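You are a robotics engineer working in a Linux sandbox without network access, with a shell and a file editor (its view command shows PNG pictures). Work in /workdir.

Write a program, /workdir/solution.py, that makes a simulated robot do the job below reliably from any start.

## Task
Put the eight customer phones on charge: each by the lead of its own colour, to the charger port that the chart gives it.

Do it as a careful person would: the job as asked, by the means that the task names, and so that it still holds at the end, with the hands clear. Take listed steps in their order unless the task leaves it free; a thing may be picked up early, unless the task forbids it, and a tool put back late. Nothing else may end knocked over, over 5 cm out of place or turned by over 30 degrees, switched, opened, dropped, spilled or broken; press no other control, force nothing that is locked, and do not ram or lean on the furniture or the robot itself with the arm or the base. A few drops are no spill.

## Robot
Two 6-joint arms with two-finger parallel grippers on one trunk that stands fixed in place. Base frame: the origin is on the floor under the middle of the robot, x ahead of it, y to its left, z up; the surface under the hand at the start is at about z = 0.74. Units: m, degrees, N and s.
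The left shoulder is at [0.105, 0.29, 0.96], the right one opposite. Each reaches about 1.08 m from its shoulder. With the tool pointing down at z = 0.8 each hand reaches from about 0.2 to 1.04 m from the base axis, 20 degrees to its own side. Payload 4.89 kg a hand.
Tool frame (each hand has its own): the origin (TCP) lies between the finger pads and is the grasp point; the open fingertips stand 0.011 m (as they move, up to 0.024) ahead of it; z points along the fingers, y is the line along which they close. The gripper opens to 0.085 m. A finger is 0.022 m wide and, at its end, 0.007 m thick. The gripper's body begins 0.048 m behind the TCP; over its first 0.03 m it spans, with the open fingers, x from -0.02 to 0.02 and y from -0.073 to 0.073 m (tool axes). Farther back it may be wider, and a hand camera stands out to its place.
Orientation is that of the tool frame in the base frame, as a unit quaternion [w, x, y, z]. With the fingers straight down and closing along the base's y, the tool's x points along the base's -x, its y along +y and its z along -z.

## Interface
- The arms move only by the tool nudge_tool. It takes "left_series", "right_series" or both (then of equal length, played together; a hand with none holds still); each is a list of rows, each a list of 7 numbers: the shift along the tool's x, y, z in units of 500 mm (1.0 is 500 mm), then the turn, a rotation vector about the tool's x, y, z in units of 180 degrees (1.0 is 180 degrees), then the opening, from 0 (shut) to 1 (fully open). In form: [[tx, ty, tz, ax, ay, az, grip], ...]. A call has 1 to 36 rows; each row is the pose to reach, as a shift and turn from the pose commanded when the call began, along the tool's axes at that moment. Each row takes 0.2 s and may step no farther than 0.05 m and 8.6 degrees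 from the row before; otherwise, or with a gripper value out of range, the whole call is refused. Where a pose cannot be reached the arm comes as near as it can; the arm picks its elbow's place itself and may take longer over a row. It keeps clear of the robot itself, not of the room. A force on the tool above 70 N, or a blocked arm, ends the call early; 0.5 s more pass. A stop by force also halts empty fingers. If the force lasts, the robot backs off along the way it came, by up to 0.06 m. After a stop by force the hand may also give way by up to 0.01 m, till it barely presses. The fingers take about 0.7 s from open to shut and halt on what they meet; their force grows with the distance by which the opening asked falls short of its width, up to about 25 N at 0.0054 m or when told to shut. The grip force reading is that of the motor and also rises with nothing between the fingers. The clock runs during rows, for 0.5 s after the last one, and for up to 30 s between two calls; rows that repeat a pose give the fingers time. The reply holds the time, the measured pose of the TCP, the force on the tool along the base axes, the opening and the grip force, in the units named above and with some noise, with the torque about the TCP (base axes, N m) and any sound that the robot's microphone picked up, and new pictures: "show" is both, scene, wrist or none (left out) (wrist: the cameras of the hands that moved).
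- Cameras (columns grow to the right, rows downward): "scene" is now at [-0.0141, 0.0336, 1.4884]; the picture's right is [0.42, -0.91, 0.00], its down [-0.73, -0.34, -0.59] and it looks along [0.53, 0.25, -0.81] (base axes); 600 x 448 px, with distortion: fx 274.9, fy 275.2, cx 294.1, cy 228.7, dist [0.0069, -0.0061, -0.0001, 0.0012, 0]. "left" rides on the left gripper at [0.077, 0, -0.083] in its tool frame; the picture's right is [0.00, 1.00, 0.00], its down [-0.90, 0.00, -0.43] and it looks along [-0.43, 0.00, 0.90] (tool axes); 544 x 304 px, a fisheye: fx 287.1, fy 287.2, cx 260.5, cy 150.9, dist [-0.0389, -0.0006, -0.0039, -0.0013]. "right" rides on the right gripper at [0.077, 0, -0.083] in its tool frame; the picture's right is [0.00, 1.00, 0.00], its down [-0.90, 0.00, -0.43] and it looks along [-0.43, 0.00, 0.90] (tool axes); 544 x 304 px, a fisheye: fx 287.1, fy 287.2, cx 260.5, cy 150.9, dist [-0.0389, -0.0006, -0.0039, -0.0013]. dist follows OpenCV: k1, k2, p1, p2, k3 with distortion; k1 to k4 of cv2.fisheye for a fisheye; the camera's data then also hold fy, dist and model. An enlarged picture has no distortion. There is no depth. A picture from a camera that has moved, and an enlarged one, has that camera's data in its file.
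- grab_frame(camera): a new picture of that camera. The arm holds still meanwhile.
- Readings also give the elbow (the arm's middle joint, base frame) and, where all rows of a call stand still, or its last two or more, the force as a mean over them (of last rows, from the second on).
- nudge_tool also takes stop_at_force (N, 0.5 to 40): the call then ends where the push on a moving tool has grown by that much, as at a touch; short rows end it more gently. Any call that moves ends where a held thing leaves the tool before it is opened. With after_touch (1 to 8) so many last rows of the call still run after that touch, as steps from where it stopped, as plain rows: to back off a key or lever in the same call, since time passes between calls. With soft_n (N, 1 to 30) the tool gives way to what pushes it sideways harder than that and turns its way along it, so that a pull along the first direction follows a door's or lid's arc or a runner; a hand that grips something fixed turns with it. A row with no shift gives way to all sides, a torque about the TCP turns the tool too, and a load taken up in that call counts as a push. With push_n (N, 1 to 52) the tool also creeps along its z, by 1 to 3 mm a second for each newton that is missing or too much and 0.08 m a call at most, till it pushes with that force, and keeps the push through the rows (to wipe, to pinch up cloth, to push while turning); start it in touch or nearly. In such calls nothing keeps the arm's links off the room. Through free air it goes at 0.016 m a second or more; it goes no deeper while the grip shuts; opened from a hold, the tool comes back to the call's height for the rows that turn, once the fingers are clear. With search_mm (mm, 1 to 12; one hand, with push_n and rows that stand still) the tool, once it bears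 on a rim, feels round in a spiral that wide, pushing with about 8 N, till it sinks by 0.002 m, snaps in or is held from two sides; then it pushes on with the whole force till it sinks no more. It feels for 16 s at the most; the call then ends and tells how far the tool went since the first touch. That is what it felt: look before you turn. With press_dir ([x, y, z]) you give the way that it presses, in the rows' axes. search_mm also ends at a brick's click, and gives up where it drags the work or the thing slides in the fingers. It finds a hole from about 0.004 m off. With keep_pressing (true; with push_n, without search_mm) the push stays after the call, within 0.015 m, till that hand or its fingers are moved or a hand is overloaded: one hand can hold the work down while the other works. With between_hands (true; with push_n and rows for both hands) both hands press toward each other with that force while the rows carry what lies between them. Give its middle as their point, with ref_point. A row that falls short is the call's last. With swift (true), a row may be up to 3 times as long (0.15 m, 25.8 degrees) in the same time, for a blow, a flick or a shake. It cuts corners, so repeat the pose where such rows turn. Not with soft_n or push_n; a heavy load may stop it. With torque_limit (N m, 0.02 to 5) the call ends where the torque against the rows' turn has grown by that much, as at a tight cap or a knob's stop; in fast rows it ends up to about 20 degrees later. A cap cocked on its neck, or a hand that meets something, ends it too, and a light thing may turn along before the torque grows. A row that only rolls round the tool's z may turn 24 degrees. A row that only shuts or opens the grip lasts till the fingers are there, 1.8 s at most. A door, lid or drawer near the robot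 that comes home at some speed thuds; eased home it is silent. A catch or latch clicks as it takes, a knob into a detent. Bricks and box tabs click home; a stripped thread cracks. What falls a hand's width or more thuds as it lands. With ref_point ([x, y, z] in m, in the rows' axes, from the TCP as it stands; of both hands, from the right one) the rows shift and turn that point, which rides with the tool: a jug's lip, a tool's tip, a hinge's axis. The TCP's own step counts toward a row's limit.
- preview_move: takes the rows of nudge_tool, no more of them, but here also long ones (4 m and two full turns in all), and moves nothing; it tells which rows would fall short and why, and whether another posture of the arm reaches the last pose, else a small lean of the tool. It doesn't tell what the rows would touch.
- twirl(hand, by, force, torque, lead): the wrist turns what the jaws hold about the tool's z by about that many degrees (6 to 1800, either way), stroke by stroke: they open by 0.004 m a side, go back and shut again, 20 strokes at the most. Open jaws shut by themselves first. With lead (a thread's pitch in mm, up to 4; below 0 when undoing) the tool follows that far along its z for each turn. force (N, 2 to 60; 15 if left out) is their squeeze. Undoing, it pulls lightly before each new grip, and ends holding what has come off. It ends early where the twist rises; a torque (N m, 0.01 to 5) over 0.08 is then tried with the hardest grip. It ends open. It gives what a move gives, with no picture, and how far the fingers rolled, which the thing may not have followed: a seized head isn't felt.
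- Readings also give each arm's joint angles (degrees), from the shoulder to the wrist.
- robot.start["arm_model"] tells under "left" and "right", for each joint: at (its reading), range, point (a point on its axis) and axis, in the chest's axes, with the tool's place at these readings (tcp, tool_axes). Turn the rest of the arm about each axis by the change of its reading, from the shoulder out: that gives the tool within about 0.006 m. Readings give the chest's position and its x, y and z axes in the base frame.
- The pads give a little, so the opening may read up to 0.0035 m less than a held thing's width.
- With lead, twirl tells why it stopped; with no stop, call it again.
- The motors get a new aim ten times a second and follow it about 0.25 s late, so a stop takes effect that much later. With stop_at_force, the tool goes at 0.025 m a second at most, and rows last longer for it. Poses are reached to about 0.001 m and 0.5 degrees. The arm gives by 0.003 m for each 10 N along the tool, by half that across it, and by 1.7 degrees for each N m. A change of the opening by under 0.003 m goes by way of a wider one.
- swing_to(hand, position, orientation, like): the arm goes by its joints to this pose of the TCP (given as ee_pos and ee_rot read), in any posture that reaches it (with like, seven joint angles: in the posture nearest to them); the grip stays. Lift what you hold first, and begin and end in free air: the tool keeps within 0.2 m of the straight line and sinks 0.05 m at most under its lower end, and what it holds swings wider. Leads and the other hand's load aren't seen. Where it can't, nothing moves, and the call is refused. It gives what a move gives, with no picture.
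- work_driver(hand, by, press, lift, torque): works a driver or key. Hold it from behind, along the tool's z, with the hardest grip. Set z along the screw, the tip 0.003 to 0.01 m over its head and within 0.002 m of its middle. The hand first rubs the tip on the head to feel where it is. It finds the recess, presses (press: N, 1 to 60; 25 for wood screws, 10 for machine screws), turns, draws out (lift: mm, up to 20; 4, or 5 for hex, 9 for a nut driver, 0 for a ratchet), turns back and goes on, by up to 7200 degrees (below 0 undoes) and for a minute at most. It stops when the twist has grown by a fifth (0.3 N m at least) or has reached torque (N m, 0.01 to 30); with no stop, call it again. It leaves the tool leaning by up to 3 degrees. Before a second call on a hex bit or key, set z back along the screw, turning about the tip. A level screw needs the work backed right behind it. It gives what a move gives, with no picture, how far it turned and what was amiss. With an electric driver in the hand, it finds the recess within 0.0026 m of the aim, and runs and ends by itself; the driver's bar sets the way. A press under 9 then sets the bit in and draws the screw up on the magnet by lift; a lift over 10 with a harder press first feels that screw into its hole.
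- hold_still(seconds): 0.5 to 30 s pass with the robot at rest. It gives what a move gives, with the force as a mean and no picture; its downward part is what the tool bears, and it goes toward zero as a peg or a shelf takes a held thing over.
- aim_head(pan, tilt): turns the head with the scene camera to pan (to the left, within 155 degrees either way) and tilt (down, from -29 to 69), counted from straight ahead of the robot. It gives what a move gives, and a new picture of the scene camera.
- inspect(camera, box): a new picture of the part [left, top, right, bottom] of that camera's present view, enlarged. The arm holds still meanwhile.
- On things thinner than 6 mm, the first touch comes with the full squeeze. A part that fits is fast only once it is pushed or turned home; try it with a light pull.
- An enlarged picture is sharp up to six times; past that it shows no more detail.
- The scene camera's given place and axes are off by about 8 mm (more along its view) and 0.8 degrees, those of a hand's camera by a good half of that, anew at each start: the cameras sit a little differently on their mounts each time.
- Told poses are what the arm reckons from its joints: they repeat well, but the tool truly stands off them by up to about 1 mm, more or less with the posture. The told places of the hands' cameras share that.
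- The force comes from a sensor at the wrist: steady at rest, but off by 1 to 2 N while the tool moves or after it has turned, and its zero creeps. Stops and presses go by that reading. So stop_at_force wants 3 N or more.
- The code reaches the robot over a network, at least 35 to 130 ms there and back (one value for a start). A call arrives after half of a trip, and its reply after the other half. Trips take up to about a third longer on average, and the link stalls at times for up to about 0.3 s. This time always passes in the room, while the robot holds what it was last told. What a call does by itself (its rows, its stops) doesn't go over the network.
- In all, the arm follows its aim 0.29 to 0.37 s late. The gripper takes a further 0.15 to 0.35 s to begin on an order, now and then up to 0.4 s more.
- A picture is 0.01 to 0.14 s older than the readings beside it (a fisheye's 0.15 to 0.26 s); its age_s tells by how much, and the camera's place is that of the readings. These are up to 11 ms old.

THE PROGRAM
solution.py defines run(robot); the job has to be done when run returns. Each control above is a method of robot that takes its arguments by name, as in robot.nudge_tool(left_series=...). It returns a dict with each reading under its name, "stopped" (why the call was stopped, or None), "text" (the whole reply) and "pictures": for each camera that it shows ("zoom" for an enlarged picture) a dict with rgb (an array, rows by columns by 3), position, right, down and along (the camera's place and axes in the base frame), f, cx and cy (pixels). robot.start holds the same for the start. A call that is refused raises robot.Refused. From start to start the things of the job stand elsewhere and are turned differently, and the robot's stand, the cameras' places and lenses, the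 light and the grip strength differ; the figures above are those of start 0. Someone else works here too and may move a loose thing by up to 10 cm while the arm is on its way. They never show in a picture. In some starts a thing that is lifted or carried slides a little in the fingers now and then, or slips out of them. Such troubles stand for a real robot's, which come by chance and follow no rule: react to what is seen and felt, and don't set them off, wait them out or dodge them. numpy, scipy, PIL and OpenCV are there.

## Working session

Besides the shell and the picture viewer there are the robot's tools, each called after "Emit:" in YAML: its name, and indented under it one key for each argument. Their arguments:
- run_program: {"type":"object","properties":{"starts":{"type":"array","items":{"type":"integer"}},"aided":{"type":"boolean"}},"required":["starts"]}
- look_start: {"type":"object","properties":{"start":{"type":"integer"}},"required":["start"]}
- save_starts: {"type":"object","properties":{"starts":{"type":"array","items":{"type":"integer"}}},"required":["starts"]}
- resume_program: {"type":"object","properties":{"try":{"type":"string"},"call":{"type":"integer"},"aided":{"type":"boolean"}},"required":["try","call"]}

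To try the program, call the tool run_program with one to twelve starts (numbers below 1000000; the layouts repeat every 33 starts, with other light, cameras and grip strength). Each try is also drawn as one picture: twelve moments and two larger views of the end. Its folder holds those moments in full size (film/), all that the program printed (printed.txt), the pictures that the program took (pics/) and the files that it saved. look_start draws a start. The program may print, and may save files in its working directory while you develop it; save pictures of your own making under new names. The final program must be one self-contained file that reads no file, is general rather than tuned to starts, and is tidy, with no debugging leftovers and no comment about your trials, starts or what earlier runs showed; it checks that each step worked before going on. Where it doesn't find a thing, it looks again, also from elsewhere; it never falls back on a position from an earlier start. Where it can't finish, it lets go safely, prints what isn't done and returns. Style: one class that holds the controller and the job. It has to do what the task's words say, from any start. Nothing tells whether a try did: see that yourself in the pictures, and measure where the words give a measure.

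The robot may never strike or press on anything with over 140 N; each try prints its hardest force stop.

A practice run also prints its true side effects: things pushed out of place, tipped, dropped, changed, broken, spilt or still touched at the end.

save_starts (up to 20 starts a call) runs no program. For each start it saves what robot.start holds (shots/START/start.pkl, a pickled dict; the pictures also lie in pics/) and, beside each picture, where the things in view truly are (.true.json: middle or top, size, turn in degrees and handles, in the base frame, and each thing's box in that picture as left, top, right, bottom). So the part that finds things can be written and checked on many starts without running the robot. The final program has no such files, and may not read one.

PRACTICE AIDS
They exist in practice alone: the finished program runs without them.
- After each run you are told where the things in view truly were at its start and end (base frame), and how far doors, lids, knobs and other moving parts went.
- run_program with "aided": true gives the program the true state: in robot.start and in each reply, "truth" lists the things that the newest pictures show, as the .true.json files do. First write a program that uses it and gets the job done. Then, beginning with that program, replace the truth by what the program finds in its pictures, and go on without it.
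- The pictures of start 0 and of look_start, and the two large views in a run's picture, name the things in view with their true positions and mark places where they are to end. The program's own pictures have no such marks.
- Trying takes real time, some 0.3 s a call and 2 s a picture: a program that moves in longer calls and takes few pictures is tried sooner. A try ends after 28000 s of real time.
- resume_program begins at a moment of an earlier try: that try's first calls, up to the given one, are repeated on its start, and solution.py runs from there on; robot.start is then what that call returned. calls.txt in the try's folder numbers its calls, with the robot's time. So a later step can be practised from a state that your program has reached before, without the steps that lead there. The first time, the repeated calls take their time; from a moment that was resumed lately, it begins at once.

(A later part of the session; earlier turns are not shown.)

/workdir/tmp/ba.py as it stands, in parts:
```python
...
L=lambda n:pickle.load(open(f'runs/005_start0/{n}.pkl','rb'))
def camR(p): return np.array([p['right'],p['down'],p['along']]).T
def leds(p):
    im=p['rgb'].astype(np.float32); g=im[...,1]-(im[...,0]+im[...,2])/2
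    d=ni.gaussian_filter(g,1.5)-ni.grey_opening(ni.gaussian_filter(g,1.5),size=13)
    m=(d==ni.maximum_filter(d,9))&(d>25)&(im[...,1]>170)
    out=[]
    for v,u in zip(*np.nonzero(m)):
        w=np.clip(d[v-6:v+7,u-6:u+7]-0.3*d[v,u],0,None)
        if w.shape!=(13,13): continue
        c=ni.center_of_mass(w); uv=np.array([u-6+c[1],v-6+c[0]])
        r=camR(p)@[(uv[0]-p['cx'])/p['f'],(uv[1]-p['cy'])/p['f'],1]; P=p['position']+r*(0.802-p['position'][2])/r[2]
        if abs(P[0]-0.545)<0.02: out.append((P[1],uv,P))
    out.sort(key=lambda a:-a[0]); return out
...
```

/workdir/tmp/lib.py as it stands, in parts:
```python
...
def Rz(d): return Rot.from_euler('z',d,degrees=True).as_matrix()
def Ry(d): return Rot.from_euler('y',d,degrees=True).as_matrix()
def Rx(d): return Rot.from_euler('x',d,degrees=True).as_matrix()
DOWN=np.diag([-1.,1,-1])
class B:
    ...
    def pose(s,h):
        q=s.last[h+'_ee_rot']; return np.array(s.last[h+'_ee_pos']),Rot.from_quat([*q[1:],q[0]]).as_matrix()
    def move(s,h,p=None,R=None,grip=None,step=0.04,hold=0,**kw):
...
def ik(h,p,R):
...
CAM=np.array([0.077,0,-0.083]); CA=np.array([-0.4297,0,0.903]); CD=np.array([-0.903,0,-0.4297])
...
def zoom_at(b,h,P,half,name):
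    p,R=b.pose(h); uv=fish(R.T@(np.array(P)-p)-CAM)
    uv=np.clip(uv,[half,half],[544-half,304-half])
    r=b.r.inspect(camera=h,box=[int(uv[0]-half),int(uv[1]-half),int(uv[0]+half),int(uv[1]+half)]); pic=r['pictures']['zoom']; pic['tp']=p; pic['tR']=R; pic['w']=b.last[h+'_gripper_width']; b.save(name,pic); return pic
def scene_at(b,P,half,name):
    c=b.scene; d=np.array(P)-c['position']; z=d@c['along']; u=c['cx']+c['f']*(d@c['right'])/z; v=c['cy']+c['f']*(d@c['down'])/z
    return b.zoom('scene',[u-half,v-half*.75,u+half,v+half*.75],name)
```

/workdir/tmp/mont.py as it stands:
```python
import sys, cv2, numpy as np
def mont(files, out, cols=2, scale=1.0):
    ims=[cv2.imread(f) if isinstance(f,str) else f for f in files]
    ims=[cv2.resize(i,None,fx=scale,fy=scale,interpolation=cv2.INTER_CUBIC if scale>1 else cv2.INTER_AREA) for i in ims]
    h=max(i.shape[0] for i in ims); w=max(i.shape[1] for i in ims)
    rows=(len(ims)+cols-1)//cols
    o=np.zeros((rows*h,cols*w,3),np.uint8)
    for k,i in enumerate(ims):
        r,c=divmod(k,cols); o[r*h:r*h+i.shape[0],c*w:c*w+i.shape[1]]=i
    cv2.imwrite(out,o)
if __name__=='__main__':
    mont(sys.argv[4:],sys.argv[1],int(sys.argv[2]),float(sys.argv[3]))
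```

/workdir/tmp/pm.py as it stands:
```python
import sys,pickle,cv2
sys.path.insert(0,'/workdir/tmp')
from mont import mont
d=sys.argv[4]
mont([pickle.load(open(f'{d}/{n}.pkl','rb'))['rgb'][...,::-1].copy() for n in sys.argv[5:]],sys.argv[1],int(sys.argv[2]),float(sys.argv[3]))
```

```bash
cd /workdir; python3 - <<'E'
import re
s=open('tmp/ba.py').read()
s=s[:s.index("pics=[L")]
s=s.replace("d=ni.gaussian_filter(g,1.5)-ni.grey_opening(ni.gaussian_filter(g,1.5),size=13)","k=int(max(6,p['f']*0.003/(p['position'][2]-0.8))); d=ni.gaussian_filter(g,k/4)-ni.grey_opening(ni.gaussian_filter(g,k/4),size=2*k+1)").replace("ni.maximum_filter(d,9)","ni.maximum_filter(d,2*k)").replace("v-6:v+7,u-6:u+7","v-k:v+k+1,u-k:u+k+1").replace("(13,13)","(2*k+1,2*k+1)").replace("u-6+","u-k+").replace("v-6+","v-k+")
s+='''
L3=lambda n:pickle.load(open(f'runs/003_start0/{n}.pkl','rb'))
pics=[L(f'c{k}') for k in range(5)]+[L3(n) for n in ('z0','z1','z6')]; obs=[leds(p) for p in pics]
P0=np.array([o[2] for o in obs[0]])
idx=[[np.argmin(abs(P0[:,1]-o[0])) for o in ob] for ob in obs]
def pr(p,P,x):
    R=camR(p); c=p['position']+R@x[:3]; R=R@Rot.from_rotvec(x[3:6]).as_matrix(); d=(P-c)@R
    return np.stack([p['cx']+p['f']*(1+x[6])*d[...,0]/d[...,2],p['cy']+p['f']*(1+x[6])*d[...,1]/d[...,2]],-1)
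def res(x,wf):
    P=x[7:].reshape(8,3)
    return np.concatenate([(pr(p,P[i],x)-np.array([o[1] for o in ob])).ravel()*600/p['f'] for p,ob,i in zip(pics,obs,idx)]+[[x[6]*wf]])
for wf in (0,1e6):
    r=least_squares(res,np.r_[np.zeros(7),P0.ravel()],args=(wf,)); x=r.x
    if __name__=='__main__':
        print([len(o) for o in obs],'rms',r.fun.std(),x[:3]*1000,np.degrees(x[3:6]),x[6]); print(x[7:].reshape(8,3).round(4).T)
        print('sd',(np.sqrt(np.diag(np.linalg.inv(r.jac.T@r.jac)))*r.fun.std()*1000)[:10].round(2))
def ray(p,uv):
    R=camR(p); c=p['position']+R@x[:3]; R=R@Rot.from_rotvec(x[3:6]).as_matrix(); d=R@[(uv[0]-p['cx'])/p['f'],(uv[1]-p['cy'])/p['f'],1]; return c,d/np.linalg.norm(d)
def tri(*a):
    A=0;b=0
    for p,uv in a:
        c,d=ray(p,uv); M=np.eye(3)-np.outer(d,d); A=A+M; b=b+M@c
    return np.linalg.solve(A,b)
def onz(p,uv,z):
    c,d=ray(p,uv); return c+d*(z-c[2])/d[2]
LED=x[7:].reshape(8,3); O=LED.mean(0); ey=LED[0]-LED[7]; ey[2]=0; ey/=np.linalg.norm(ey); SR=np.array([np.cross(ey,[0,0,1]),ey,[0,0,1]]).T
st=lambda P:(P-O)@SR
'''
open('tmp/ba.py','w').write(s)
E
python3 tmp/ba.py
cat > tmp/ba2.py <<'E'
from ba import *
p1,p2,p0,p4=L('p1'),L('p2'),L('p0'),L('p4'); z4,z5=L3('z4'),L3('z5')
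init={'purple':tri((p1,(206/1.6,324/1.6)),(p2,(510/1.6,219/1.6))),'orange':tri((p1,(404/1.6,305/1.6)),(p2,(532/1.6,395/1.6))),'white':tri((p1,(601/1.6,325/1.6)),(p2,(565/1.6,598/1.6))),'green':tri((p1,(794/1.6,319/1.6)),(p2,(585/1.6,740/1.6))),
'yellow':tri((p0,(171/.85,124/.85)),(p2,(594/1.6,826/1.6)),(z5,(170,305))),'blue':tri((p0,(269/.85,177/.85)),(pics[0],(363/.85,442/.85)),(z5,(325,312))),'red':tri((p0,(355/.85,202/.85)),(pics[4],(61/.85,443/.85)),(z5,(444,310))),'pink':tri((z4,(90,315)),(pics[4],(32/.85,35/.85)))}
def outline(kind,a,b):
    if kind=='r':
        t=np.linspace(-.8,.8,9); P=[(a*s,b*k,s,0) for s in(1,-1) for k in t]+[(a*k,b*s,0,s) for s in (1,-1) for k in t]
    else:
        t=np.linspace(0,2*np.pi,32,endpoint=False); P=list(zip(a*np.cos(t),a*np.sin(t),np.cos(t),np.sin(t)))
    P=np.array(P); return np.c_[P[:,:2],0*P[:,0]]@SR.T
from scipy.optimize import minimize
views=[p0,p1,p2,p4,z4,z5]+pics
def warp(p,C,h=0.011,n=110):
    g=np.linspace(h,-h,n); X,Y=np.meshgrid(g,g,indexing='ij'); uv=pr(p,C+np.stack([X,Y,0*X],-1)@SR.T,x).astype(np.float32)
    if uv.min()<-15 or uv.max()>560: return None
    return cv2.remap(p['rgb'],uv[...,0],uv[...,1],cv2.INTER_CUBIC)
rows=[]
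for k in (3,4): init[f'port{k+1}']=LED[k]-SR[:,0]*0.017
for n,C in init.items():
    for it in range(3):
        ob=[];ims=[]
        for p in views:
            w=warp(p,C)
            if w is None: continue
            f=w.astype(np.float32); G=np.sqrt(sum(ni.gaussian_gradient_magnitude(f[...,c],1.5)**2 for c in range(3)))
            a,b=(18,35) if n[:4]!='port' else (33,12)
            if n in('orange','yellow'): a,b=32,32
            G=np.sqrt(G); T=G[a:-a,b:-b]; r=cv2.matchTemplate(G[a-10:-a+10,b-10:-b+10],T[::-1,::-1].copy(),cv2.TM_CCOEFF_NORMED); r=cv2.resize(r,None,fx=5,fy=5,interpolation=cv2.INTER_CUBIC)
            i,j=np.unravel_index(r.argmax(),r.shape); d=-np.array([i-52,j-52,0])/5/2*0.0002
            if r.max()>.6: ob.append((p,pr(p,C+SR@d,x)))
            w=w.copy(); w[55,::5]=(255,0,0); w[::5,55]=(255,0,0); ims.append(w)
        C=tri(*ob)
    print(n,(st(C)*1000).round(2),len(ob)); rows.append(np.hstack((ims+[0*ims[0]]*8)[:8]))
cv2.imwrite('tmp/a.png',np.vstack(rows)[...,::-1])
print('O',O)
for nm,p,uv,z in [('chg corner',pics[1],(4/.85,148/.85),.802),('chg corner',pics[1],(415/.85,229/.85),.802),('foot',p0,(210/.85,389/.85),.74),('chart bottom',p0,(0,410/.85),.79)]: print(nm,(st(onz(p,uv,z))*1000).round(1))
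for nm,a in [('rack',[(p1,(443/1.6,437/1.6)),(p2,(356/1.6,462/1.6))]),('rack2',[(p1,(384/1.6,437/1.6)),(p2,(327/1.6,327/1.6))]),('rack front',[(p1,(140/1.6,46/1.6)),(p2,(669/1.6,19/1.6))]),('rack back',[(p1,(520/1.6,437/1.6)),(p2,(356/1.6,462/1.6))]),('white corner',[(p1,(590/1.6,500/1.6)),(p2,(392/1.6,620/1.6))])]: print(nm,(st(tri(*a))*1000).round(1))
print('rack end',(st(onz(p1,(15/1.6,50/1.6),0.78))*1000).round(1))
E
PYTHONPATH=tmp python3 tmp/ba2.py
```

```text
[8, 8, 8, 8, 8, 6, 2, 4] rms 0.2357413834586802 [3.92641773 0.08010736 0.47879615] [-0.08308525 -0.11817478  0.11950142] 0.0047766515968006825
[[0.5445 0.5446 0.5447 0.5447 0.5448 0.5449 0.5449 0.545 ]
 [0.3092 0.2793 0.2493 0.2194 0.1894 0.1594 0.1294 0.0994]
 [0.8018 0.8017 0.8017 0.8017 0.8017 0.8017 0.8015 0.8015]]
sd [0.08 0.13 0.35 0.36 0.29 0.42 1.49 0.07 0.11 0.21]
[8, 8, 8, 8, 8, 6, 2, 4] rms 0.24719529273813068 [3.90788278 0.04580951 1.53126168] [-0.08769038 -0.1117475   0.114355  ] 1.222269015634751e-10
[[0.5445 0.5446 0.5446 0.5447 0.5448 0.5449 0.5449 0.545 ]
 [0.3093 0.2793 0.2493 0.2194 0.1894 0.1594 0.1294 0.0994]
 [0.8018 0.8018 0.8016 0.8016 0.8016 0.8016 0.8015 0.8016]]
sd [0.09 0.14 0.13 0.38 0.3  0.44 0.   0.08 0.11 0.22]Traceback (most recent call last):
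  File "/workdir/tmp/ba2.py", line 1, in <module>
    from ba import *
  File "/workdir/tmp/ba.py", line 3, in <module>
    import cv2
ModuleNotFoundError: No module named 'cv2'
```

View /workdir/tmp/a.png

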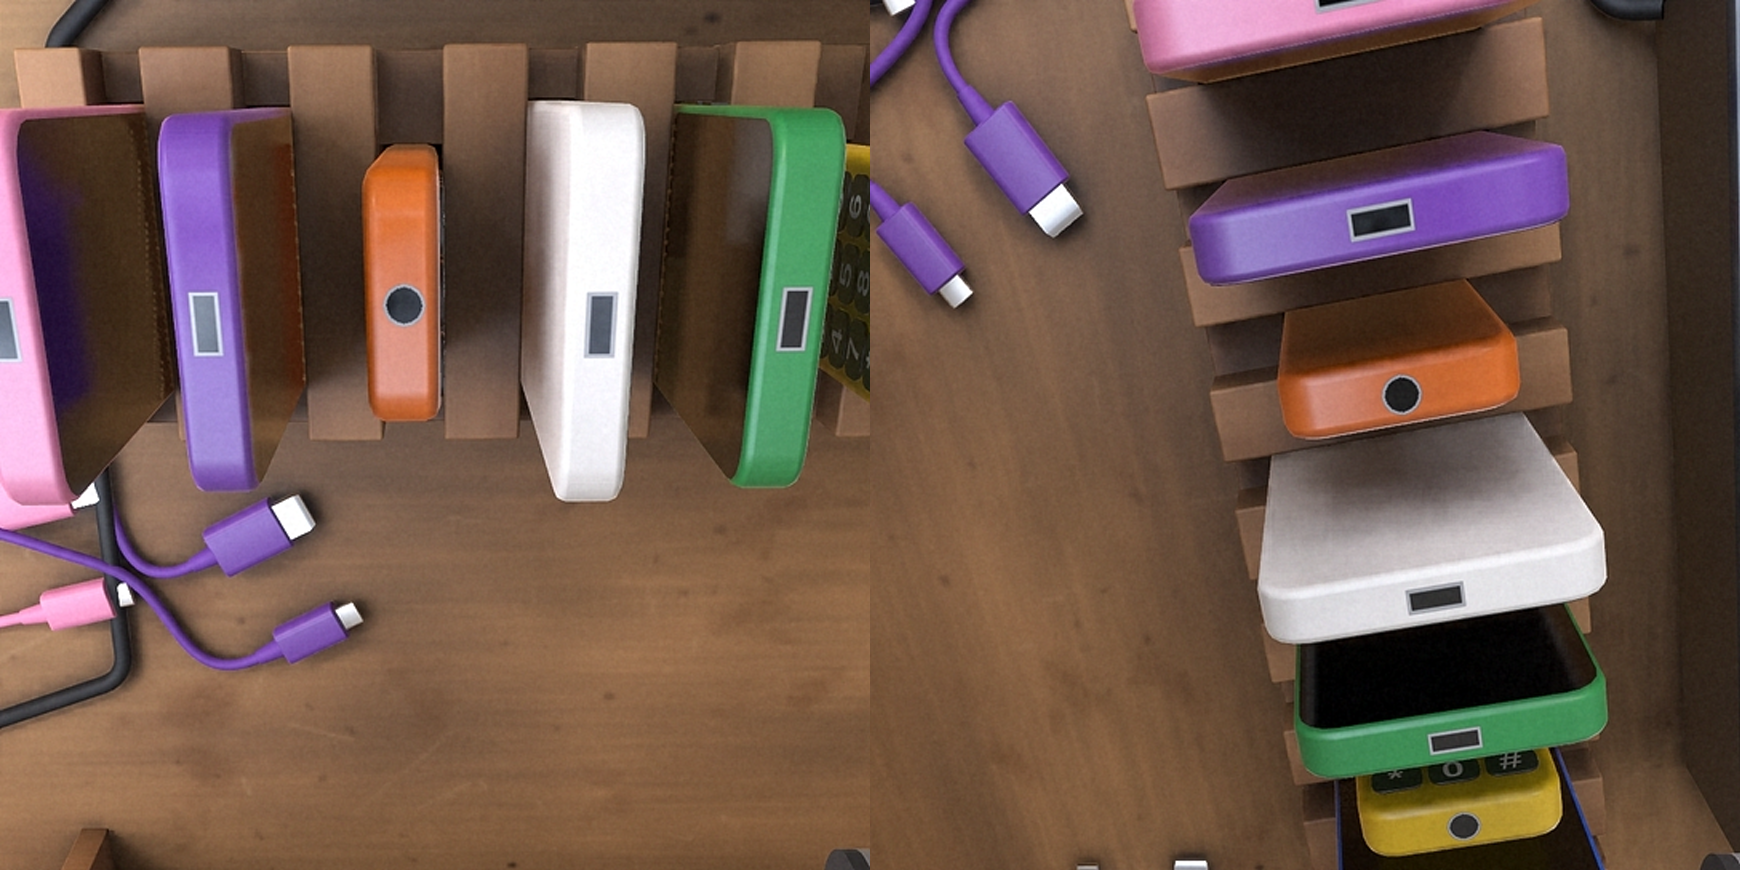

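```bash
cd /workdir; python3 tmp/ba2.py
```

```text
purple [ 92.98 -85.14  78.99] 5
orange [ 93.07 -51.12  61.01] 8
white [ 93.12 -17.11  82.93] 8
green [93.11 16.83 79.03] 10
yellow [93.11 50.83 61.07] 9
blue [93.14 84.72 82.93] 4
red [ 92.76 117.03  80.64] 3
pink [  92.92 -119.27   83.03] 2
port4 [-17.09  15.03   0.47] 8
port5 [-17.09 -14.94   0.45] 8
O [0.54474611 0.20436579 0.801642  ]
chg corner [ -42.2 -125.9    0.4]
chg corner [  7.9 127.7   0.4]
foot [296.5 168.5 -61.6]
chart bottom [314.4  31.  -11.6]
rack [127.4 -41.5  42.8]
rack2 [138.4 -59.  -13.1]
rack front [  46.9 -112.2  -12.7]
rack back [138.5 -23.3 -13.1]
white corner [126.7 -16.   76.2]
rack end [  46.9 -144.1  -21.6]
```

View /workdir/tmp/a.png

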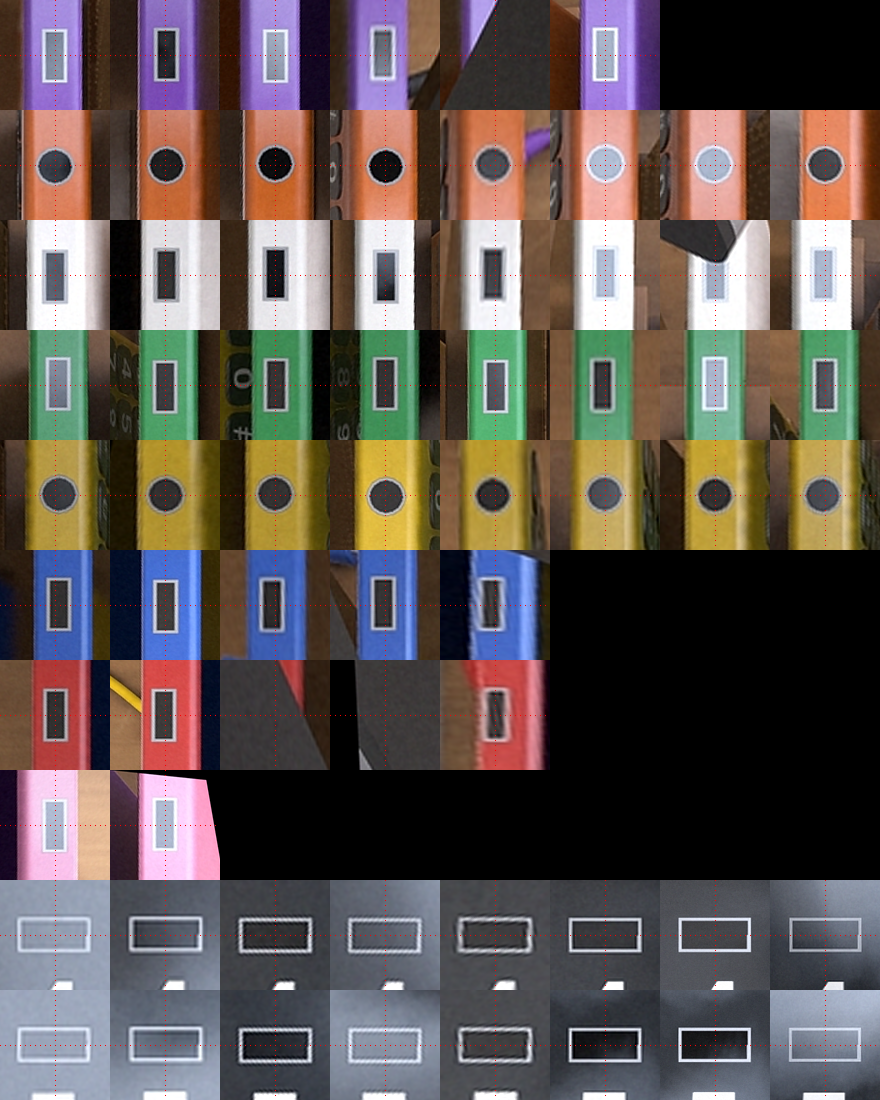

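```bash
cd /workdir; cat >> tmp/lib.py <<'E'
def tool(yaw,pitch): return Rz(yaw)@Ry(pitch)@DOWN
def pick(b,h,front,tdir,a,sA,w,name):
    t=np.array([np.cos(np.radians(tdir)),np.sin(np.radians(tdir)),0]); R=tool(tdir-180,90-a)
    A=np.array([front[0],front[1],0.7405])+sA*t
    p=A-R@np.array([-0.011,0,0.0225])
    print('q',np.degrees(ik(h,p,R)).round())
    b.move(h,p+[0,0,0.06],R,grip=(w+0.016)/0.085,hold=2)
    zoom_at(b,h,A,60,name+'a')
    b.move(h,p+[0,0,0.006],R,hold=1)
    b.move(h,p-[0,0,0.004],R,step=0.001,stop_at_force=3)
    zoom_at(b,h,A,60,name+'b')
    b.move(h,b.pose(h)[0]+[0,0,0.0008],grip=0.0,hold=4)
    print('grip',b.last[h+'_grip_force'])
    zoom_at(b,h,A,60,name+'c')
    p,R=b.pose(h)
    return R.T@(np.array(front)-p)
def inhand(b,h,g,name):
    p,R=b.pose(h); return zoom_at(b,h,p+R@g,55,name)
E
cat tmp/lib.py > solution.py; cat >> solution.py <<'E'
def run(robot):
    b=B(robot); b.scene=robot.start['pictures']['scene']; h='right'; a=35
    b.move('left',[0.38,0.42,1.1])
    R=tool(-90,-45); T=np.array([0.52,0.12,0.84]); b.move('left',T-R@(CAM+0.22*CA)+[0,0.02,0.02],R)
    b.move(h,[0.36,0,0.9],tool(-87,55))
    g=pick(b,h,[0.3594,0.0295,0.7445],93,a,-0.0145,0.017,'A'); print('g',g)
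    p,R=b.pose(h)
    b.move(h,p+[0,0,0.10],R,step=0.02); scene_at(b,[0.45,0.05,0.8],70,'s0')
    port=np.array([0.5279,0.1294,0.802])
    b.move(h,[0.45,0.1,0.86],tool(-87,-a),step=0.02); scene_at(b,[0.45,0.05,0.8],70,'s1')
    R=tool(0.15,-a); p=port-R@g
    b.move(h,p+[0,0,0.04],R,step=0.02,hold=2); scene_at(b,[0.45,0.05,0.8],70,'s2'); inhand(b,h,g,'i0')
    zoom_at(b,'left',port+[0,0,0.03],130,'l0')
    b.move(h,p+[0,0,0.013],R,step=0.02,hold=2); inhand(b,h,g,'i1'); zoom_at(b,'left',port+[0,0,0.015],45,'l1')
    for k in range(12):
        b.move(h,p+[0,0,0.0105-k*0.0012],R,hold=2); print([l for l in b.last['text'].split('\n') if 'sound' in l or 'click' in l],b.last['right_mean force'])
        if b.last['right_wrist_force'][2]>15: break
    inhand(b,h,g,'i2'); zoom_at(b,'left',port+[0,0,0.015],45,'l2')
    b.move(h,grip=0.024/0.085,hold=4)
    p,R=b.pose(h); b.move(h,p-R[:,2]*0.06,step=0.01); zoom_at(b,'left',port+[0,0,0.03],130,'l3')
    b.move(h,[0.35,-0.2,1.1],DOWN); zoom_at(b,'left',port+[0,0,0.03],130,'l4'); scene_at(b,[0.45,0.05,0.8],70,'s3')
E
cat >> solution.py <<'E'
    print('.'*1500)
E
```

```text
(no output)
```

Emit:
run_program:
  starts: [0]

```text
start 0: the program ran to its end; ended at 48 s after 40 calls; force stops 0; side effects: none; picture: runs/006_start0/film.png
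truly, at the start (base frame, m): red lead middle [0.725, 0.514, 0.743]; red charger plug middle [0.746, 0.415, 0.745], turned 23.0 degrees; red phone plug middle [0.781, 0.431, 0.744], turned 79.0 degrees; blue lead middle [0.771, 0.449, 0.745]; blue charger plug middle [0.736, 0.356, 0.744], turned -10.0 degrees; blue phone plug middle [0.774, 0.35, 0.744], turned 58.0 degrees; yellow lead middle [0.659, 0.485, 0.743]; yellow charger plug middle [0.588, 0.413, 0.744], turned -34.0 degrees; yellow phone plug middle [0.619, 0.39, 0.745], turned -33.0 degrees; green lead middle [0.327, 0.477, 0.742]; green charger plug middle [0.364, 0.383, 0.744], turned 33.0 degrees; green phone plug middle [0.396, 0.404, 0.744], turned 126.0 degrees; white lead middle [0.385, -0.08, 0.742]; white charger plug middle [0.36, 0.018, 0.744], turned 3.0 degrees; white phone plug middle [0.398, 0.02, 0.744], turned 85.0 degrees; orange lead middle [0.51, -0.064, 0.742]
truly, at the end (base frame, m): red lead middle [0.725, 0.514, 0.743]; red charger plug middle [0.746, 0.415, 0.745], turned 23.0 degrees; red phone plug middle [0.781, 0.431, 0.744], turned 79.0 degrees; blue lead middle [0.771, 0.449, 0.745]; blue charger plug middle [0.736, 0.356, 0.744], turned -10.0 degrees; blue phone plug middle [0.774, 0.35, 0.744], turned 58.0 degrees; yellow lead middle [0.659, 0.485, 0.743]; yellow charger plug middle [0.588, 0.413, 0.744], turned -34.0 degrees; yellow phone plug middle [0.619, 0.39, 0.745], turned -33.0 degrees; green lead middle [0.327, 0.477, 0.742]; green charger plug middle [0.364, 0.383, 0.744], turned 33.0 degrees; green phone plug middle [0.396, 0.404, 0.744], turned 126.0 degrees; white lead middle [0.556, 0.087, 0.813]; white charger plug middle [0.528, 0.129, 0.814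], turned 90.0 degrees; white phone plug middle [0.444, 0.061, 0.749], turned -84.0 degrees; orange lead middle [0.51, -0.064, 0.742]
None sim 1.2 real 2.7 [48.3, 40.2, 0.0, 99.9, 165.1, 115.4, 42.4]
[] [-5.52, -2.45, 14.2]
move right [0.5093 0.1292 0.8273] err [-0.  -0.5  0.5] 0.36 F [-4.9, -2.7, 15.3] w 0.0167 None sim 1.3 real 2.1 [48.1, 40.2, 0.0, 100.2, 165.7, 114.9, 42.0]
[] [-4.99, -2.58, 15.24]
move right [0.5093 0.1287 0.8278] err [-0.1  0.   0. ] 0.03 F [-5.1, -0.3, 4.7] w 0.0239 None sim 2.6 real 2.2 [48.1, 40.1, 0.0, 100.2, 165.8, 115.0, 42.0]
move right [0.4747 0.1282 0.8769] err [-0.2  1.  -4.9] 0.53 F [-4.7, -0.7, 4.2] w 0.0239 None sim 2.0 real 2.4 [50.6, 33.8, 0.0, 102.4, 160.1, 115.8, 44.5]
move right [ 0.35 -0.2   1.1 ] err [ 0.1 -0.3 -0.7] 0.77 F [-2.1, -0.7, 3.2] w 0.0239 None sim 2.9 real 2.8 [15.2, -21.7, 0.0, 113.8, 92.8, 89.6, 15.0]
zoom s3 0.7 (447, 600, 3) {'position': array([-0.0141,  0.0335,  1.4884]), 'right': array([ 0.4232, -0.906 ,  0.    ]), 'down': array([-0.7327, -0.3422, -0.5882]), 'along': array([ 0.5329,  0.249 , -0.8087]), 'f': 1170.9, 'cx': 41.4, 'cy': 139.1, 'age_s': 0.027}
...................................................................................................................................................................................................................................................................................................................................................................................................................................................................................................................................................................................................................................................................................................................................................................................................................................................................................................................................................................................................................................................................................................................................................................................................................................................................................................................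.........................................................................................................................................................................................................................................
```

```bash
cd /workdir; d=$(ls -d runs/* | tail -1); sed 's/sim .*//; s/the force on the tool.*//' $d/printed.txt | cut -c1-150 | head -60; python3 tmp/pm.py tmp/a.png 5 0.66 $d Aa Ab Ac s0 s1 s2 i0 l0 i1 l1 i2 l2 l3 l4 s3
```

```text
move left [0.38 0.42 1.1 ] err [ 0.  -0.1 -0.2] 0.0 F [-0.1, -0.4, -0.7] w 0.0851 None 
move left [0.52   0.2342 0.9294] err [-0.2 -0.7  0.6] 0.28 F [-1.5, -1.2, 4.7] w 0.0851 None 
move right [0.36 0.   0.9 ] err [ 0.1 -0.1 -0.2] 0.25 F [2.1, 0.5, -3.7] w 0.0851 None 
q [ 15.  45. 140. 202.  37. 111.]
move right [0.3608 0.0029 0.8224] err [ 0.1  0.2 -0.1] 0.41 F [2.7, 0.5, -3.2] w 0.0329 None 
move right [0.3608 0.0029 0.7684] err [-0.4 -0.1 -0.2] 0.42 F [2.1, 0.4, -3.2] w 0.0329 None 
move right [0.3608 0.0029 0.7584] err [-0.2 -0.1  3.5] 0.26 F [0.1, 0.5, 0.6] w 0.0329 stopped in row 9 (right hand): 
move right [0.3606 0.0028 0.7627] err [ 0.1 -0.1  0.3] 0.0 F [0.0, 0.2, -0.2] w 0.0167 None 
grip 24.7
g [0.00012491 0.00014526 0.03259054]
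move right [0.3607 0.0027 0.863 ] err [ 0.6  0.5 -0.3] 0.0 F [0.0, -0.2, -0.5] w 0.0167 None 
zoom s0 1.8 (447, 600, 3) {'position': array([-0.0141,  0.0336,  1.4884]), 'right': array([ 0.4233, -0.906 ,  0.    ]), 'down': array([-0.7327, -0.342
move right [0.45 0.1  0.86] err [-0.1  0.3 -0.3] 0.31 F [-4.8, 2.0, -2.0] w 0.0167 None 
zoom s1 1.7 (447, 600, 3) {'position': array([-0.0141,  0.0337,  1.4884]), 'right': array([ 4.234e-01, -9.059e-01,  1.000e-04]), 'down': array([-0.732
move right [0.5093 0.1292 0.8688] err [0.2 0.3 0.3] 0.1 F [-4.3, -0.7, 4.1] w 0.0167 None 
zoom s2 1.2 (447, 600, 3) {'position': array([-0.0141,  0.0336,  1.4884]), 'right': array([ 0.4233, -0.906 ,  0.    ]), 'down': array([-0.7327, -0.342
move right [0.5093 0.1292 0.8418] err [-0.3 -0.9 -0.2] 0.1 F [-4.8, -0.7, 4.5] w 0.0167 None 
move right [0.5093 0.1292 0.8393] err [ 0.1  0.4 -0.5] 0.66 F [-4.9, -0.6, 4.4] w 0.0167 None 
[] [-4.94, -0.53, 4.36]
move right [0.5093 0.1292 0.8381] err [0.1 0.4 0.7] 0.1 F [-4.6, -0.6, 4.4] w 0.0167 None 
[] [-4.67, -0.59, 4.23]
move right [0.5093 0.1292 0.8369] err [ 0.1 -0.2 -0.1] 0.1 F [-5.1, -0.7, 4.8] w 0.0167 None 
[] [-5.38, -0.38, 4.7]
move right [0.5093 0.1292 0.8357] err [-0.  -0.3  0.2] 0.11 F [-4.6, -0.6, 6.5] w 0.0167 None 
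[] [-4.67, -0.67, 6.39]
move right [0.5093 0.1292 0.8345] err [-0.2 -0.2  0.6] 0.28 F [-4.7, -0.7, 8.0] w 0.0167 None 
[] [-4.67, -0.74, 7.84]
move right [0.5093 0.1292 0.8333] err [ 0.1 -0.3  1.3] 0.25 F [-4.4, -1.5, 10.8] w 0.0167 None 
[] [-4.36, -1.44, 10.48]
move right [0.5093 0.1292 0.8321] err [-0.2 -0.1  0.8] 0.44 F [-4.7, -3.9, 12.9] w 0.0167 None 
[] [-4.5, -4.16, 13.0]
move right [0.5093 0.1292 0.8309] err [0.1 0.2 1.4] 0.31 F [-4.4, -4.4, 14.9] w 0.0167 None 
[] [-4.93, -4.87, 15.34]
move right [0.5093 0.1292 0.8297] err [ 0.3  0.3 -0.7] 0.45 F [-4.3, -4.9, 14.2] w 0.0167 None 
[] [-4.44, -4.28, 14.73]
move right [0.5093 0.1292 0.8285] err [-0.1 -0.   0.2] 0.16 F [-5.4, -2.2, 14.0] w 0.0167 None 
[] [-5.52, -2.45, 14.2]
move right [0.5093 0.1292 0.8273] err [-0.  -0.5  0.5] 0.36 F [-4.9, -2.7, 15.3] w 0.0167 None 
[] [-4.99, -2.58, 15.24]
move right [0.5093 0.1287 0.8278] err [-0.1  0.   0. ] 0.03 F [-5.1, -0.3, 4.7] w 0.0239 None 
move right [0.4747 0.1282 0.8769] err [-0.2  1.  -4.9] 0.53 F [-4.7, -0.7, 4.2] w 0.0239 None 
move right [ 0.35 -0.2   1.1 ] err [ 0.1 -0.3 -0.7] 0.77 F [-2.1, -0.7, 3.2] w 0.0239 None 
zoom s3 0.7 (447, 600, 3) {'position': array([-0.0141,  0.0335,  1.4884]), 'right': array([ 0.4232, -0.906 ,  0.    ]), 'down': array([-0.7327, -0.342
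......................................................................................................................................................
```

View /workdir/tmp/a.png

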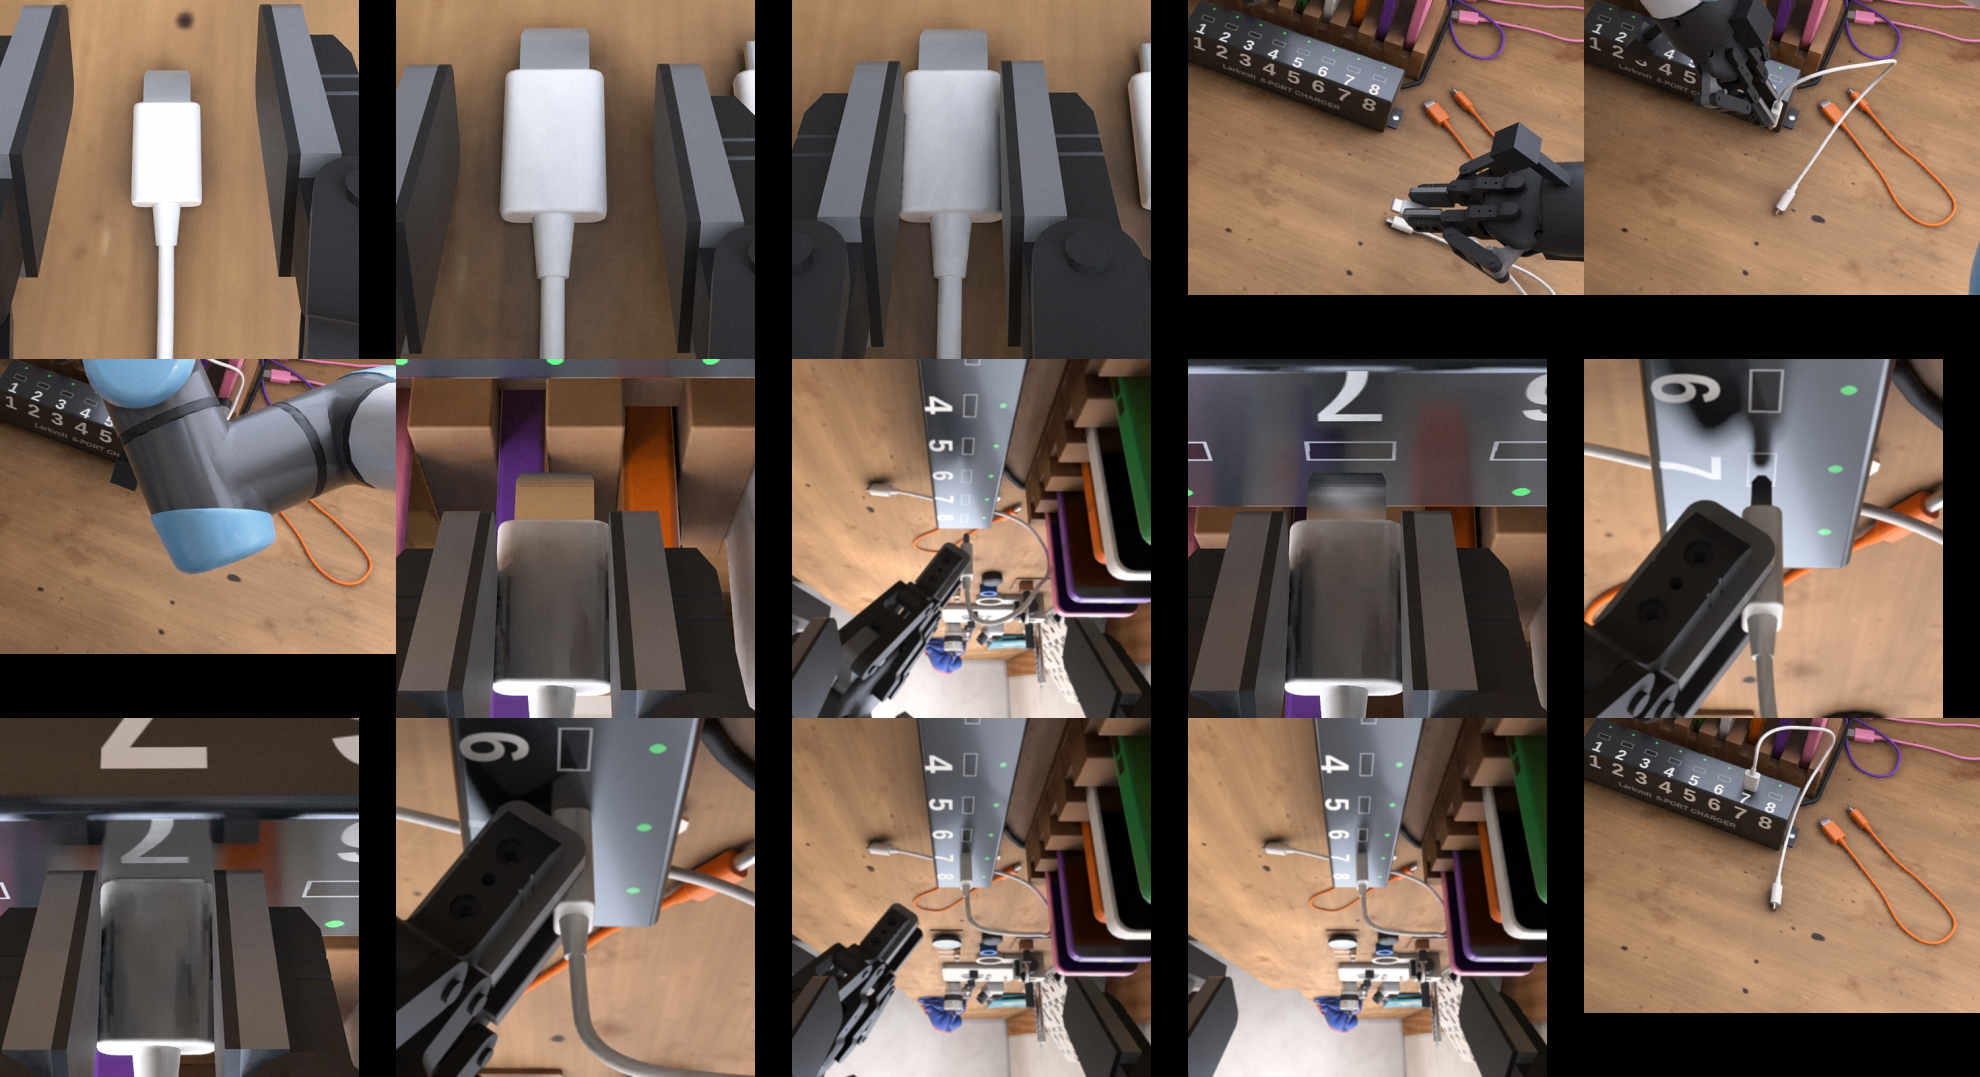

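```bash
cd /workdir; sed -i "s/^        print('zoom'.*/        return pic/" tmp/lib.py; cat tmp/lib.py > solution.py; cat >> solution.py <<'E'
def run(robot):
    b=B(robot); b.scene=robot.start['pictures']['scene']; h='right'; a=35
    b.move('left',[0.38,0.40,1.2])
    for nm,T,yaw in [('o',[0.577,0.01,0.745],-120),('w',[0.398,0.02,0.744],-90)]:
        for k,(dy,pi) in enumerate([(0,25),(90,-25),(150,-5)]):
            R=tool(yaw+dy,pi); b.move(h,np.array(T)-R@(CAM+0.17*CA),R,hold=2); zoom_at(b,h,T,45,f'{nm}{k}')
            if nm=='w': zoom_at(b,h,[0.36,0.018,0.744],45,f'u{k}')
    p0,R0=b.pose(h); tot=np.zeros(3)
    for d in [(0,0,0),(.3,0,0),(.3,0,0),(.3,0,0),(-.3,0,0),(-.3,0,0),(-.3,0,0),(0,.3,0),(0,.3,0),(0,.3,0),(0,-.3,0),(0,-.3,0),(0,-.3,0),(0,0,0),(0,0,-40),(0,0,0),(0,0,40),(0,40,0),(0,-40,0),(0,0,-5),(0,0,5)]:
        tot+=d; b.last=robot.nudge_tool(right_series=[[*[float(x)/500 for x in d],0,0,0,1]]*2); p,R=b.pose(h)
        print('FINE',d,(R0.T@(p-p0)*1000-tot).round(2),np.degrees(Rot.from_matrix(R0.T@R).as_rotvec()).round(1))
    b.move(h,[0.36,0,0.9],tool(-87,55))
    g=pick(b,h,[0.3594,0.0295,0.7445],93,a,-0.0145,0.017,'A'); print('g',g)
    p,R=b.pose(h)
    b.move(h,p+[0,0,0.30],R,step=0.02)
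    R=tool(-90,-65); T=np.array([0.33,0.0,0.93]); b.move('left',T-R@(CAM+0.33*CA),R)
    zoom_at(b,'left',T,150,'l0')
    b.move(h,p+[0,0,0.30],tool(-87,0),step=0.02); zoom_at(b,'left',T,150,'l1')
    R=Rx(40)@tool(0,-a)
    b.move(h,[0.30,-0.05,1.04],R,step=0.02); zoom_at(b,'left',T,150,'l2'); robot.hold_still(seconds=0.5); zoom_at(b,'left',T,150,'l3')
    b.move('left',[0.38,0.40,1.2],DOWN)
    b.move(h,[0.30,-0.08,0.95],R,step=0.02)
    b.move(h,[0.40,0.0,0.86],R,step=0.02);scene_at(b,[0.42,0.05,0.8],90,'s1')
    port=np.array([0.5279,0.1294,0.802])
    R=tool(0.15,-a); p=port-R@g
    b.move(h,p+[0,0,0.03],R,step=0.02,hold=2); scene_at(b,[0.42,0.05,0.8],90,'s2')
    b.move(h,p+[0,0,0.012],R,step=0.02,hold=2)
    b.move(h,p+[0,0,0.007],R,step=0.002,hold=2)
    b.move(h,p+[0,0,-0.008],R,step=0.001,stop_at_force=20); print(b.last['text'])
    b.move(h,grip=0.024/0.085,hold=4)
    p,R=b.pose(h); b.move(h,p-R[:,2]*0.06,step=0.01)
    b.move(h,[0.35,-0.2,1.1],DOWN); scene_at(b,[0.42,0.05,0.8],90,'s3')
    print(' '*1500)
E
```

```text
(no output)
```

Emit:
run_program:
  starts: [0]

```text
start 0: the program ran to its end; ended at 95 s after 67 calls; force stops 0; side effects: none; picture: runs/007_start0/film.png
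truly, at the start (base frame, m): red lead middle [0.725, 0.514, 0.743]; red charger plug middle [0.746, 0.415, 0.745], turned 23.0 degrees; red phone plug middle [0.781, 0.431, 0.744], turned 79.0 degrees; blue lead middle [0.771, 0.449, 0.745]; blue charger plug middle [0.736, 0.356, 0.744], turned -10.0 degrees; blue phone plug middle [0.774, 0.35, 0.744], turned 58.0 degrees; yellow lead middle [0.659, 0.485, 0.743]; yellow charger plug middle [0.588, 0.413, 0.744], turned -34.0 degrees; yellow phone plug middle [0.619, 0.39, 0.745], turned -33.0 degrees; green lead middle [0.327, 0.477, 0.742]; green charger plug middle [0.364, 0.383, 0.744], turned 33.0 degrees; green phone plug middle [0.396, 0.404, 0.744], turned 126.0 degrees; white lead middle [0.385, -0.08, 0.742]; white charger plug middle [0.36, 0.018, 0.744], turned 3.0 degrees; white phone plug middle [0.398, 0.02, 0.744], turned 85.0 degrees; orange lead middle [0.51, -0.064, 0.742]
truly, at the end (base frame, m): red lead middle [0.725, 0.514, 0.743]; red charger plug middle [0.746, 0.415, 0.745], turned 23.0 degrees; red phone plug middle [0.781, 0.431, 0.744], turned 79.0 degrees; blue lead middle [0.771, 0.449, 0.745]; blue charger plug middle [0.736, 0.356, 0.744], turned -10.0 degrees; blue phone plug middle [0.774, 0.35, 0.744], turned 58.0 degrees; yellow lead middle [0.659, 0.485, 0.743]; yellow charger plug middle [0.588, 0.413, 0.744], turned -34.0 degrees; yellow phone plug middle [0.619, 0.39, 0.745], turned -33.0 degrees; green lead middle [0.327, 0.477, 0.742]; green charger plug middle [0.364, 0.383, 0.744], turned 33.0 degrees; green phone plug middle [0.396, 0.404, 0.744], turned 126.0 degrees; white lead middle [0.544, 0.076, 0.784]; white charger plug middle [0.528, 0.129, 0.814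], turned 89.0 degrees; white phone plug middle [0.434, 0.019, 0.746], turned -53.0 degrees; orange lead middle [0.51, -0.064, 0.742]
342]
right_ee_pos: [0.5089, 0.1294, 0.828]
right_ee_rot: [0.307, 0.0, 0.952, 0.0]
right_wrist_force: [-0.9, -2.8, 14.0]
right_wrist_torque: [-0.02, -0.25, -0.04]
right_gripper_width: 0.0167
right_grip_force: 24.9
right_joint angles: [48.5, 40.4, 0.0, 100.1, 166.0, 115.9, 42.5]
right_elbow: [0.2381, -0.2089, 1.2839]
right joints allow a turn about the tool's z of: [130.0, -210.0]
chest position: [-0.0001, -0.0, 0.96]
chest axes: [[1.0, 0.0, 0.0003], [0.0, 1.0, 0.0001], [-0.0003, -0.0001, 1.0]]
head pan, tilt: [25.0, 54.0]
heard: snap
move right [0.5089 0.1294 0.828 ] err [-0.1  0.   0. ] 0.18 F [0.2, 0.1, 0.1] w 0.0239 None sim 2.4 real 4.0 [48.5, 40.4, 0.0, 100.1, 166.2, 116.0, 42.5]
move right [0.4736 0.1293 0.8766] err [ 1.3 -0.1 -7.3] 0.83 F [0.2, 0.0, -0.2] w 0.0239 None sim 1.9 real 1.8 [50.8, 34.2, 0.0, 102.3, 160.3, 116.6, 44.9]
move right [ 0.35 -0.2   1.1 ] err [-0.8  0.2  0. ] 0.36 F [2.7, 0.8, -1.2] w 0.0239 None sim 2.8 real 2.7 [15.4, -21.4, 0.0, 113.5, 92.2, 89.8, 15.4]
```

```bash
cd /workdir; d=$(ls -d runs/* | tail -1); grep FINE $d/printed.txt; grep ^move $d/printed.txt| sed 's/sim .*//; s/the force on the tool.*//'  | cut -c1-150 | tail -8; grep -iE "sound|click|hear" $d/printed.txt; python3 tmp/pm.py tmp/a.png 5 0.6 $d o0 o1 o2 w0 w1 w2 u0 u1 l0 l1 l2 l3 s1 s2 s3
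```

```text
FINE (0, 0, 0) [0. 0. 0.] [-0.1 -0.1  0. ]
FINE (0.3, 0, 0) [-0.3  0.   0. ] [-0.1 -0.1  0. ]
FINE (0.3, 0, 0) [-0.6  0.   0. ] [-0.1 -0.1  0. ]
FINE (0.3, 0, 0) [-0.9  0.   0. ] [-0.1 -0.1  0. ]
FINE (-0.3, 0, 0) [-0.6  0.   0. ] [-0.1 -0.1  0. ]
FINE (-0.3, 0, 0) [-0.3  0.   0. ] [-0.1 -0.1  0. ]
FINE (-0.3, 0, 0) [0. 0. 0.] [-0.1 -0.1  0. ]
FINE (0, 0.3, 0) [ 0.  -0.3  0. ] [-0.1 -0.1  0. ]
FINE (0, 0.3, 0) [ 0.  -0.6  0. ] [-0.1 -0.1  0. ]
FINE (0, 0.3, 0) [-0.69 -0.28 -0.04] [-0.1 -0.1  0. ]
FINE (0, -0.3, 0) [-0.69  0.02 -0.04] [-0.1 -0.1  0. ]
FINE (0, -0.3, 0) [ 0.11 -0.49 -0.21] [-0.1 -0.1  0. ]
FINE (0, -0.3, 0) [ 0.02 -0.14 -0.2 ] [-0.1 -0.1  0. ]
FINE (0, 0, 0) [ 0.02 -0.14 -0.2 ] [-0.1 -0.1  0. ]
FINE (0, 0, -40) [-0.26  0.04 -0.03] [-0.1 -0.1  0. ]
FINE (0, 0, 0) [-0.26  0.04 -0.03] [-0.1 -0.1  0. ]
FINE (0, 0, 40) [-0.42 -0.33  0.04] [0. 0. 0.]
FINE (0, 40, 0) [-0.25 -0.16 -0.05] [0. 0. 0.]
FINE (0, -40, 0) [-0.48 -0.06  0.24] [-0.2 -0.1  0. ]
FINE (0, 0, -5) [-0.9  -0.22  0.06] [-0.1 -0.1  0.1]
FINE (0, 0, 5) [-0.27 -0.07  0.02] [ 0.  -0.   0.1]
move right [0.4  0.   0.86] err [-0.1 -0.7 -0.1] 0.06 F [-5.1, -1.6, 5.5] w 0.0167 None 
move right [0.5091 0.1295 0.8592] err [ 0.4 -0.6 -0.8] 0.51 F [-4.8, -0.4, 4.5] w 0.0173 None 
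move right [0.5091 0.1295 0.8412] err [-0.3  0.   0.3] 0.3 F [-4.9, -0.5, 4.3] w 0.0173 None 
move right [0.5091 0.1295 0.8362] err [-0.1  0.   0.5] 0.44 F [-4.6, -0.5, 6.4] w 0.0173 None 
move right [0.5091 0.1295 0.8212] err [-0.2 -0.1  6.8] 0.76 F [-0.9, -2.8, 14.0] w 0.0167 None 
move right [0.5089 0.1294 0.828 ] err [-0.1  0.   0. ] 0.18 F [0.2, 0.1, 0.1] w 0.0239 None 
move right [0.4736 0.1293 0.8766] err [ 1.3 -0.1 -7.3] 0.83 F [0.2, 0.0, -0.2] w 0.0239 None 
move right [ 0.35 -0.2   1.1 ] err [-0.8  0.2  0. ] 0.36 F [2.7, 0.8, -1.2] w 0.0239 None 
heard: snap
```

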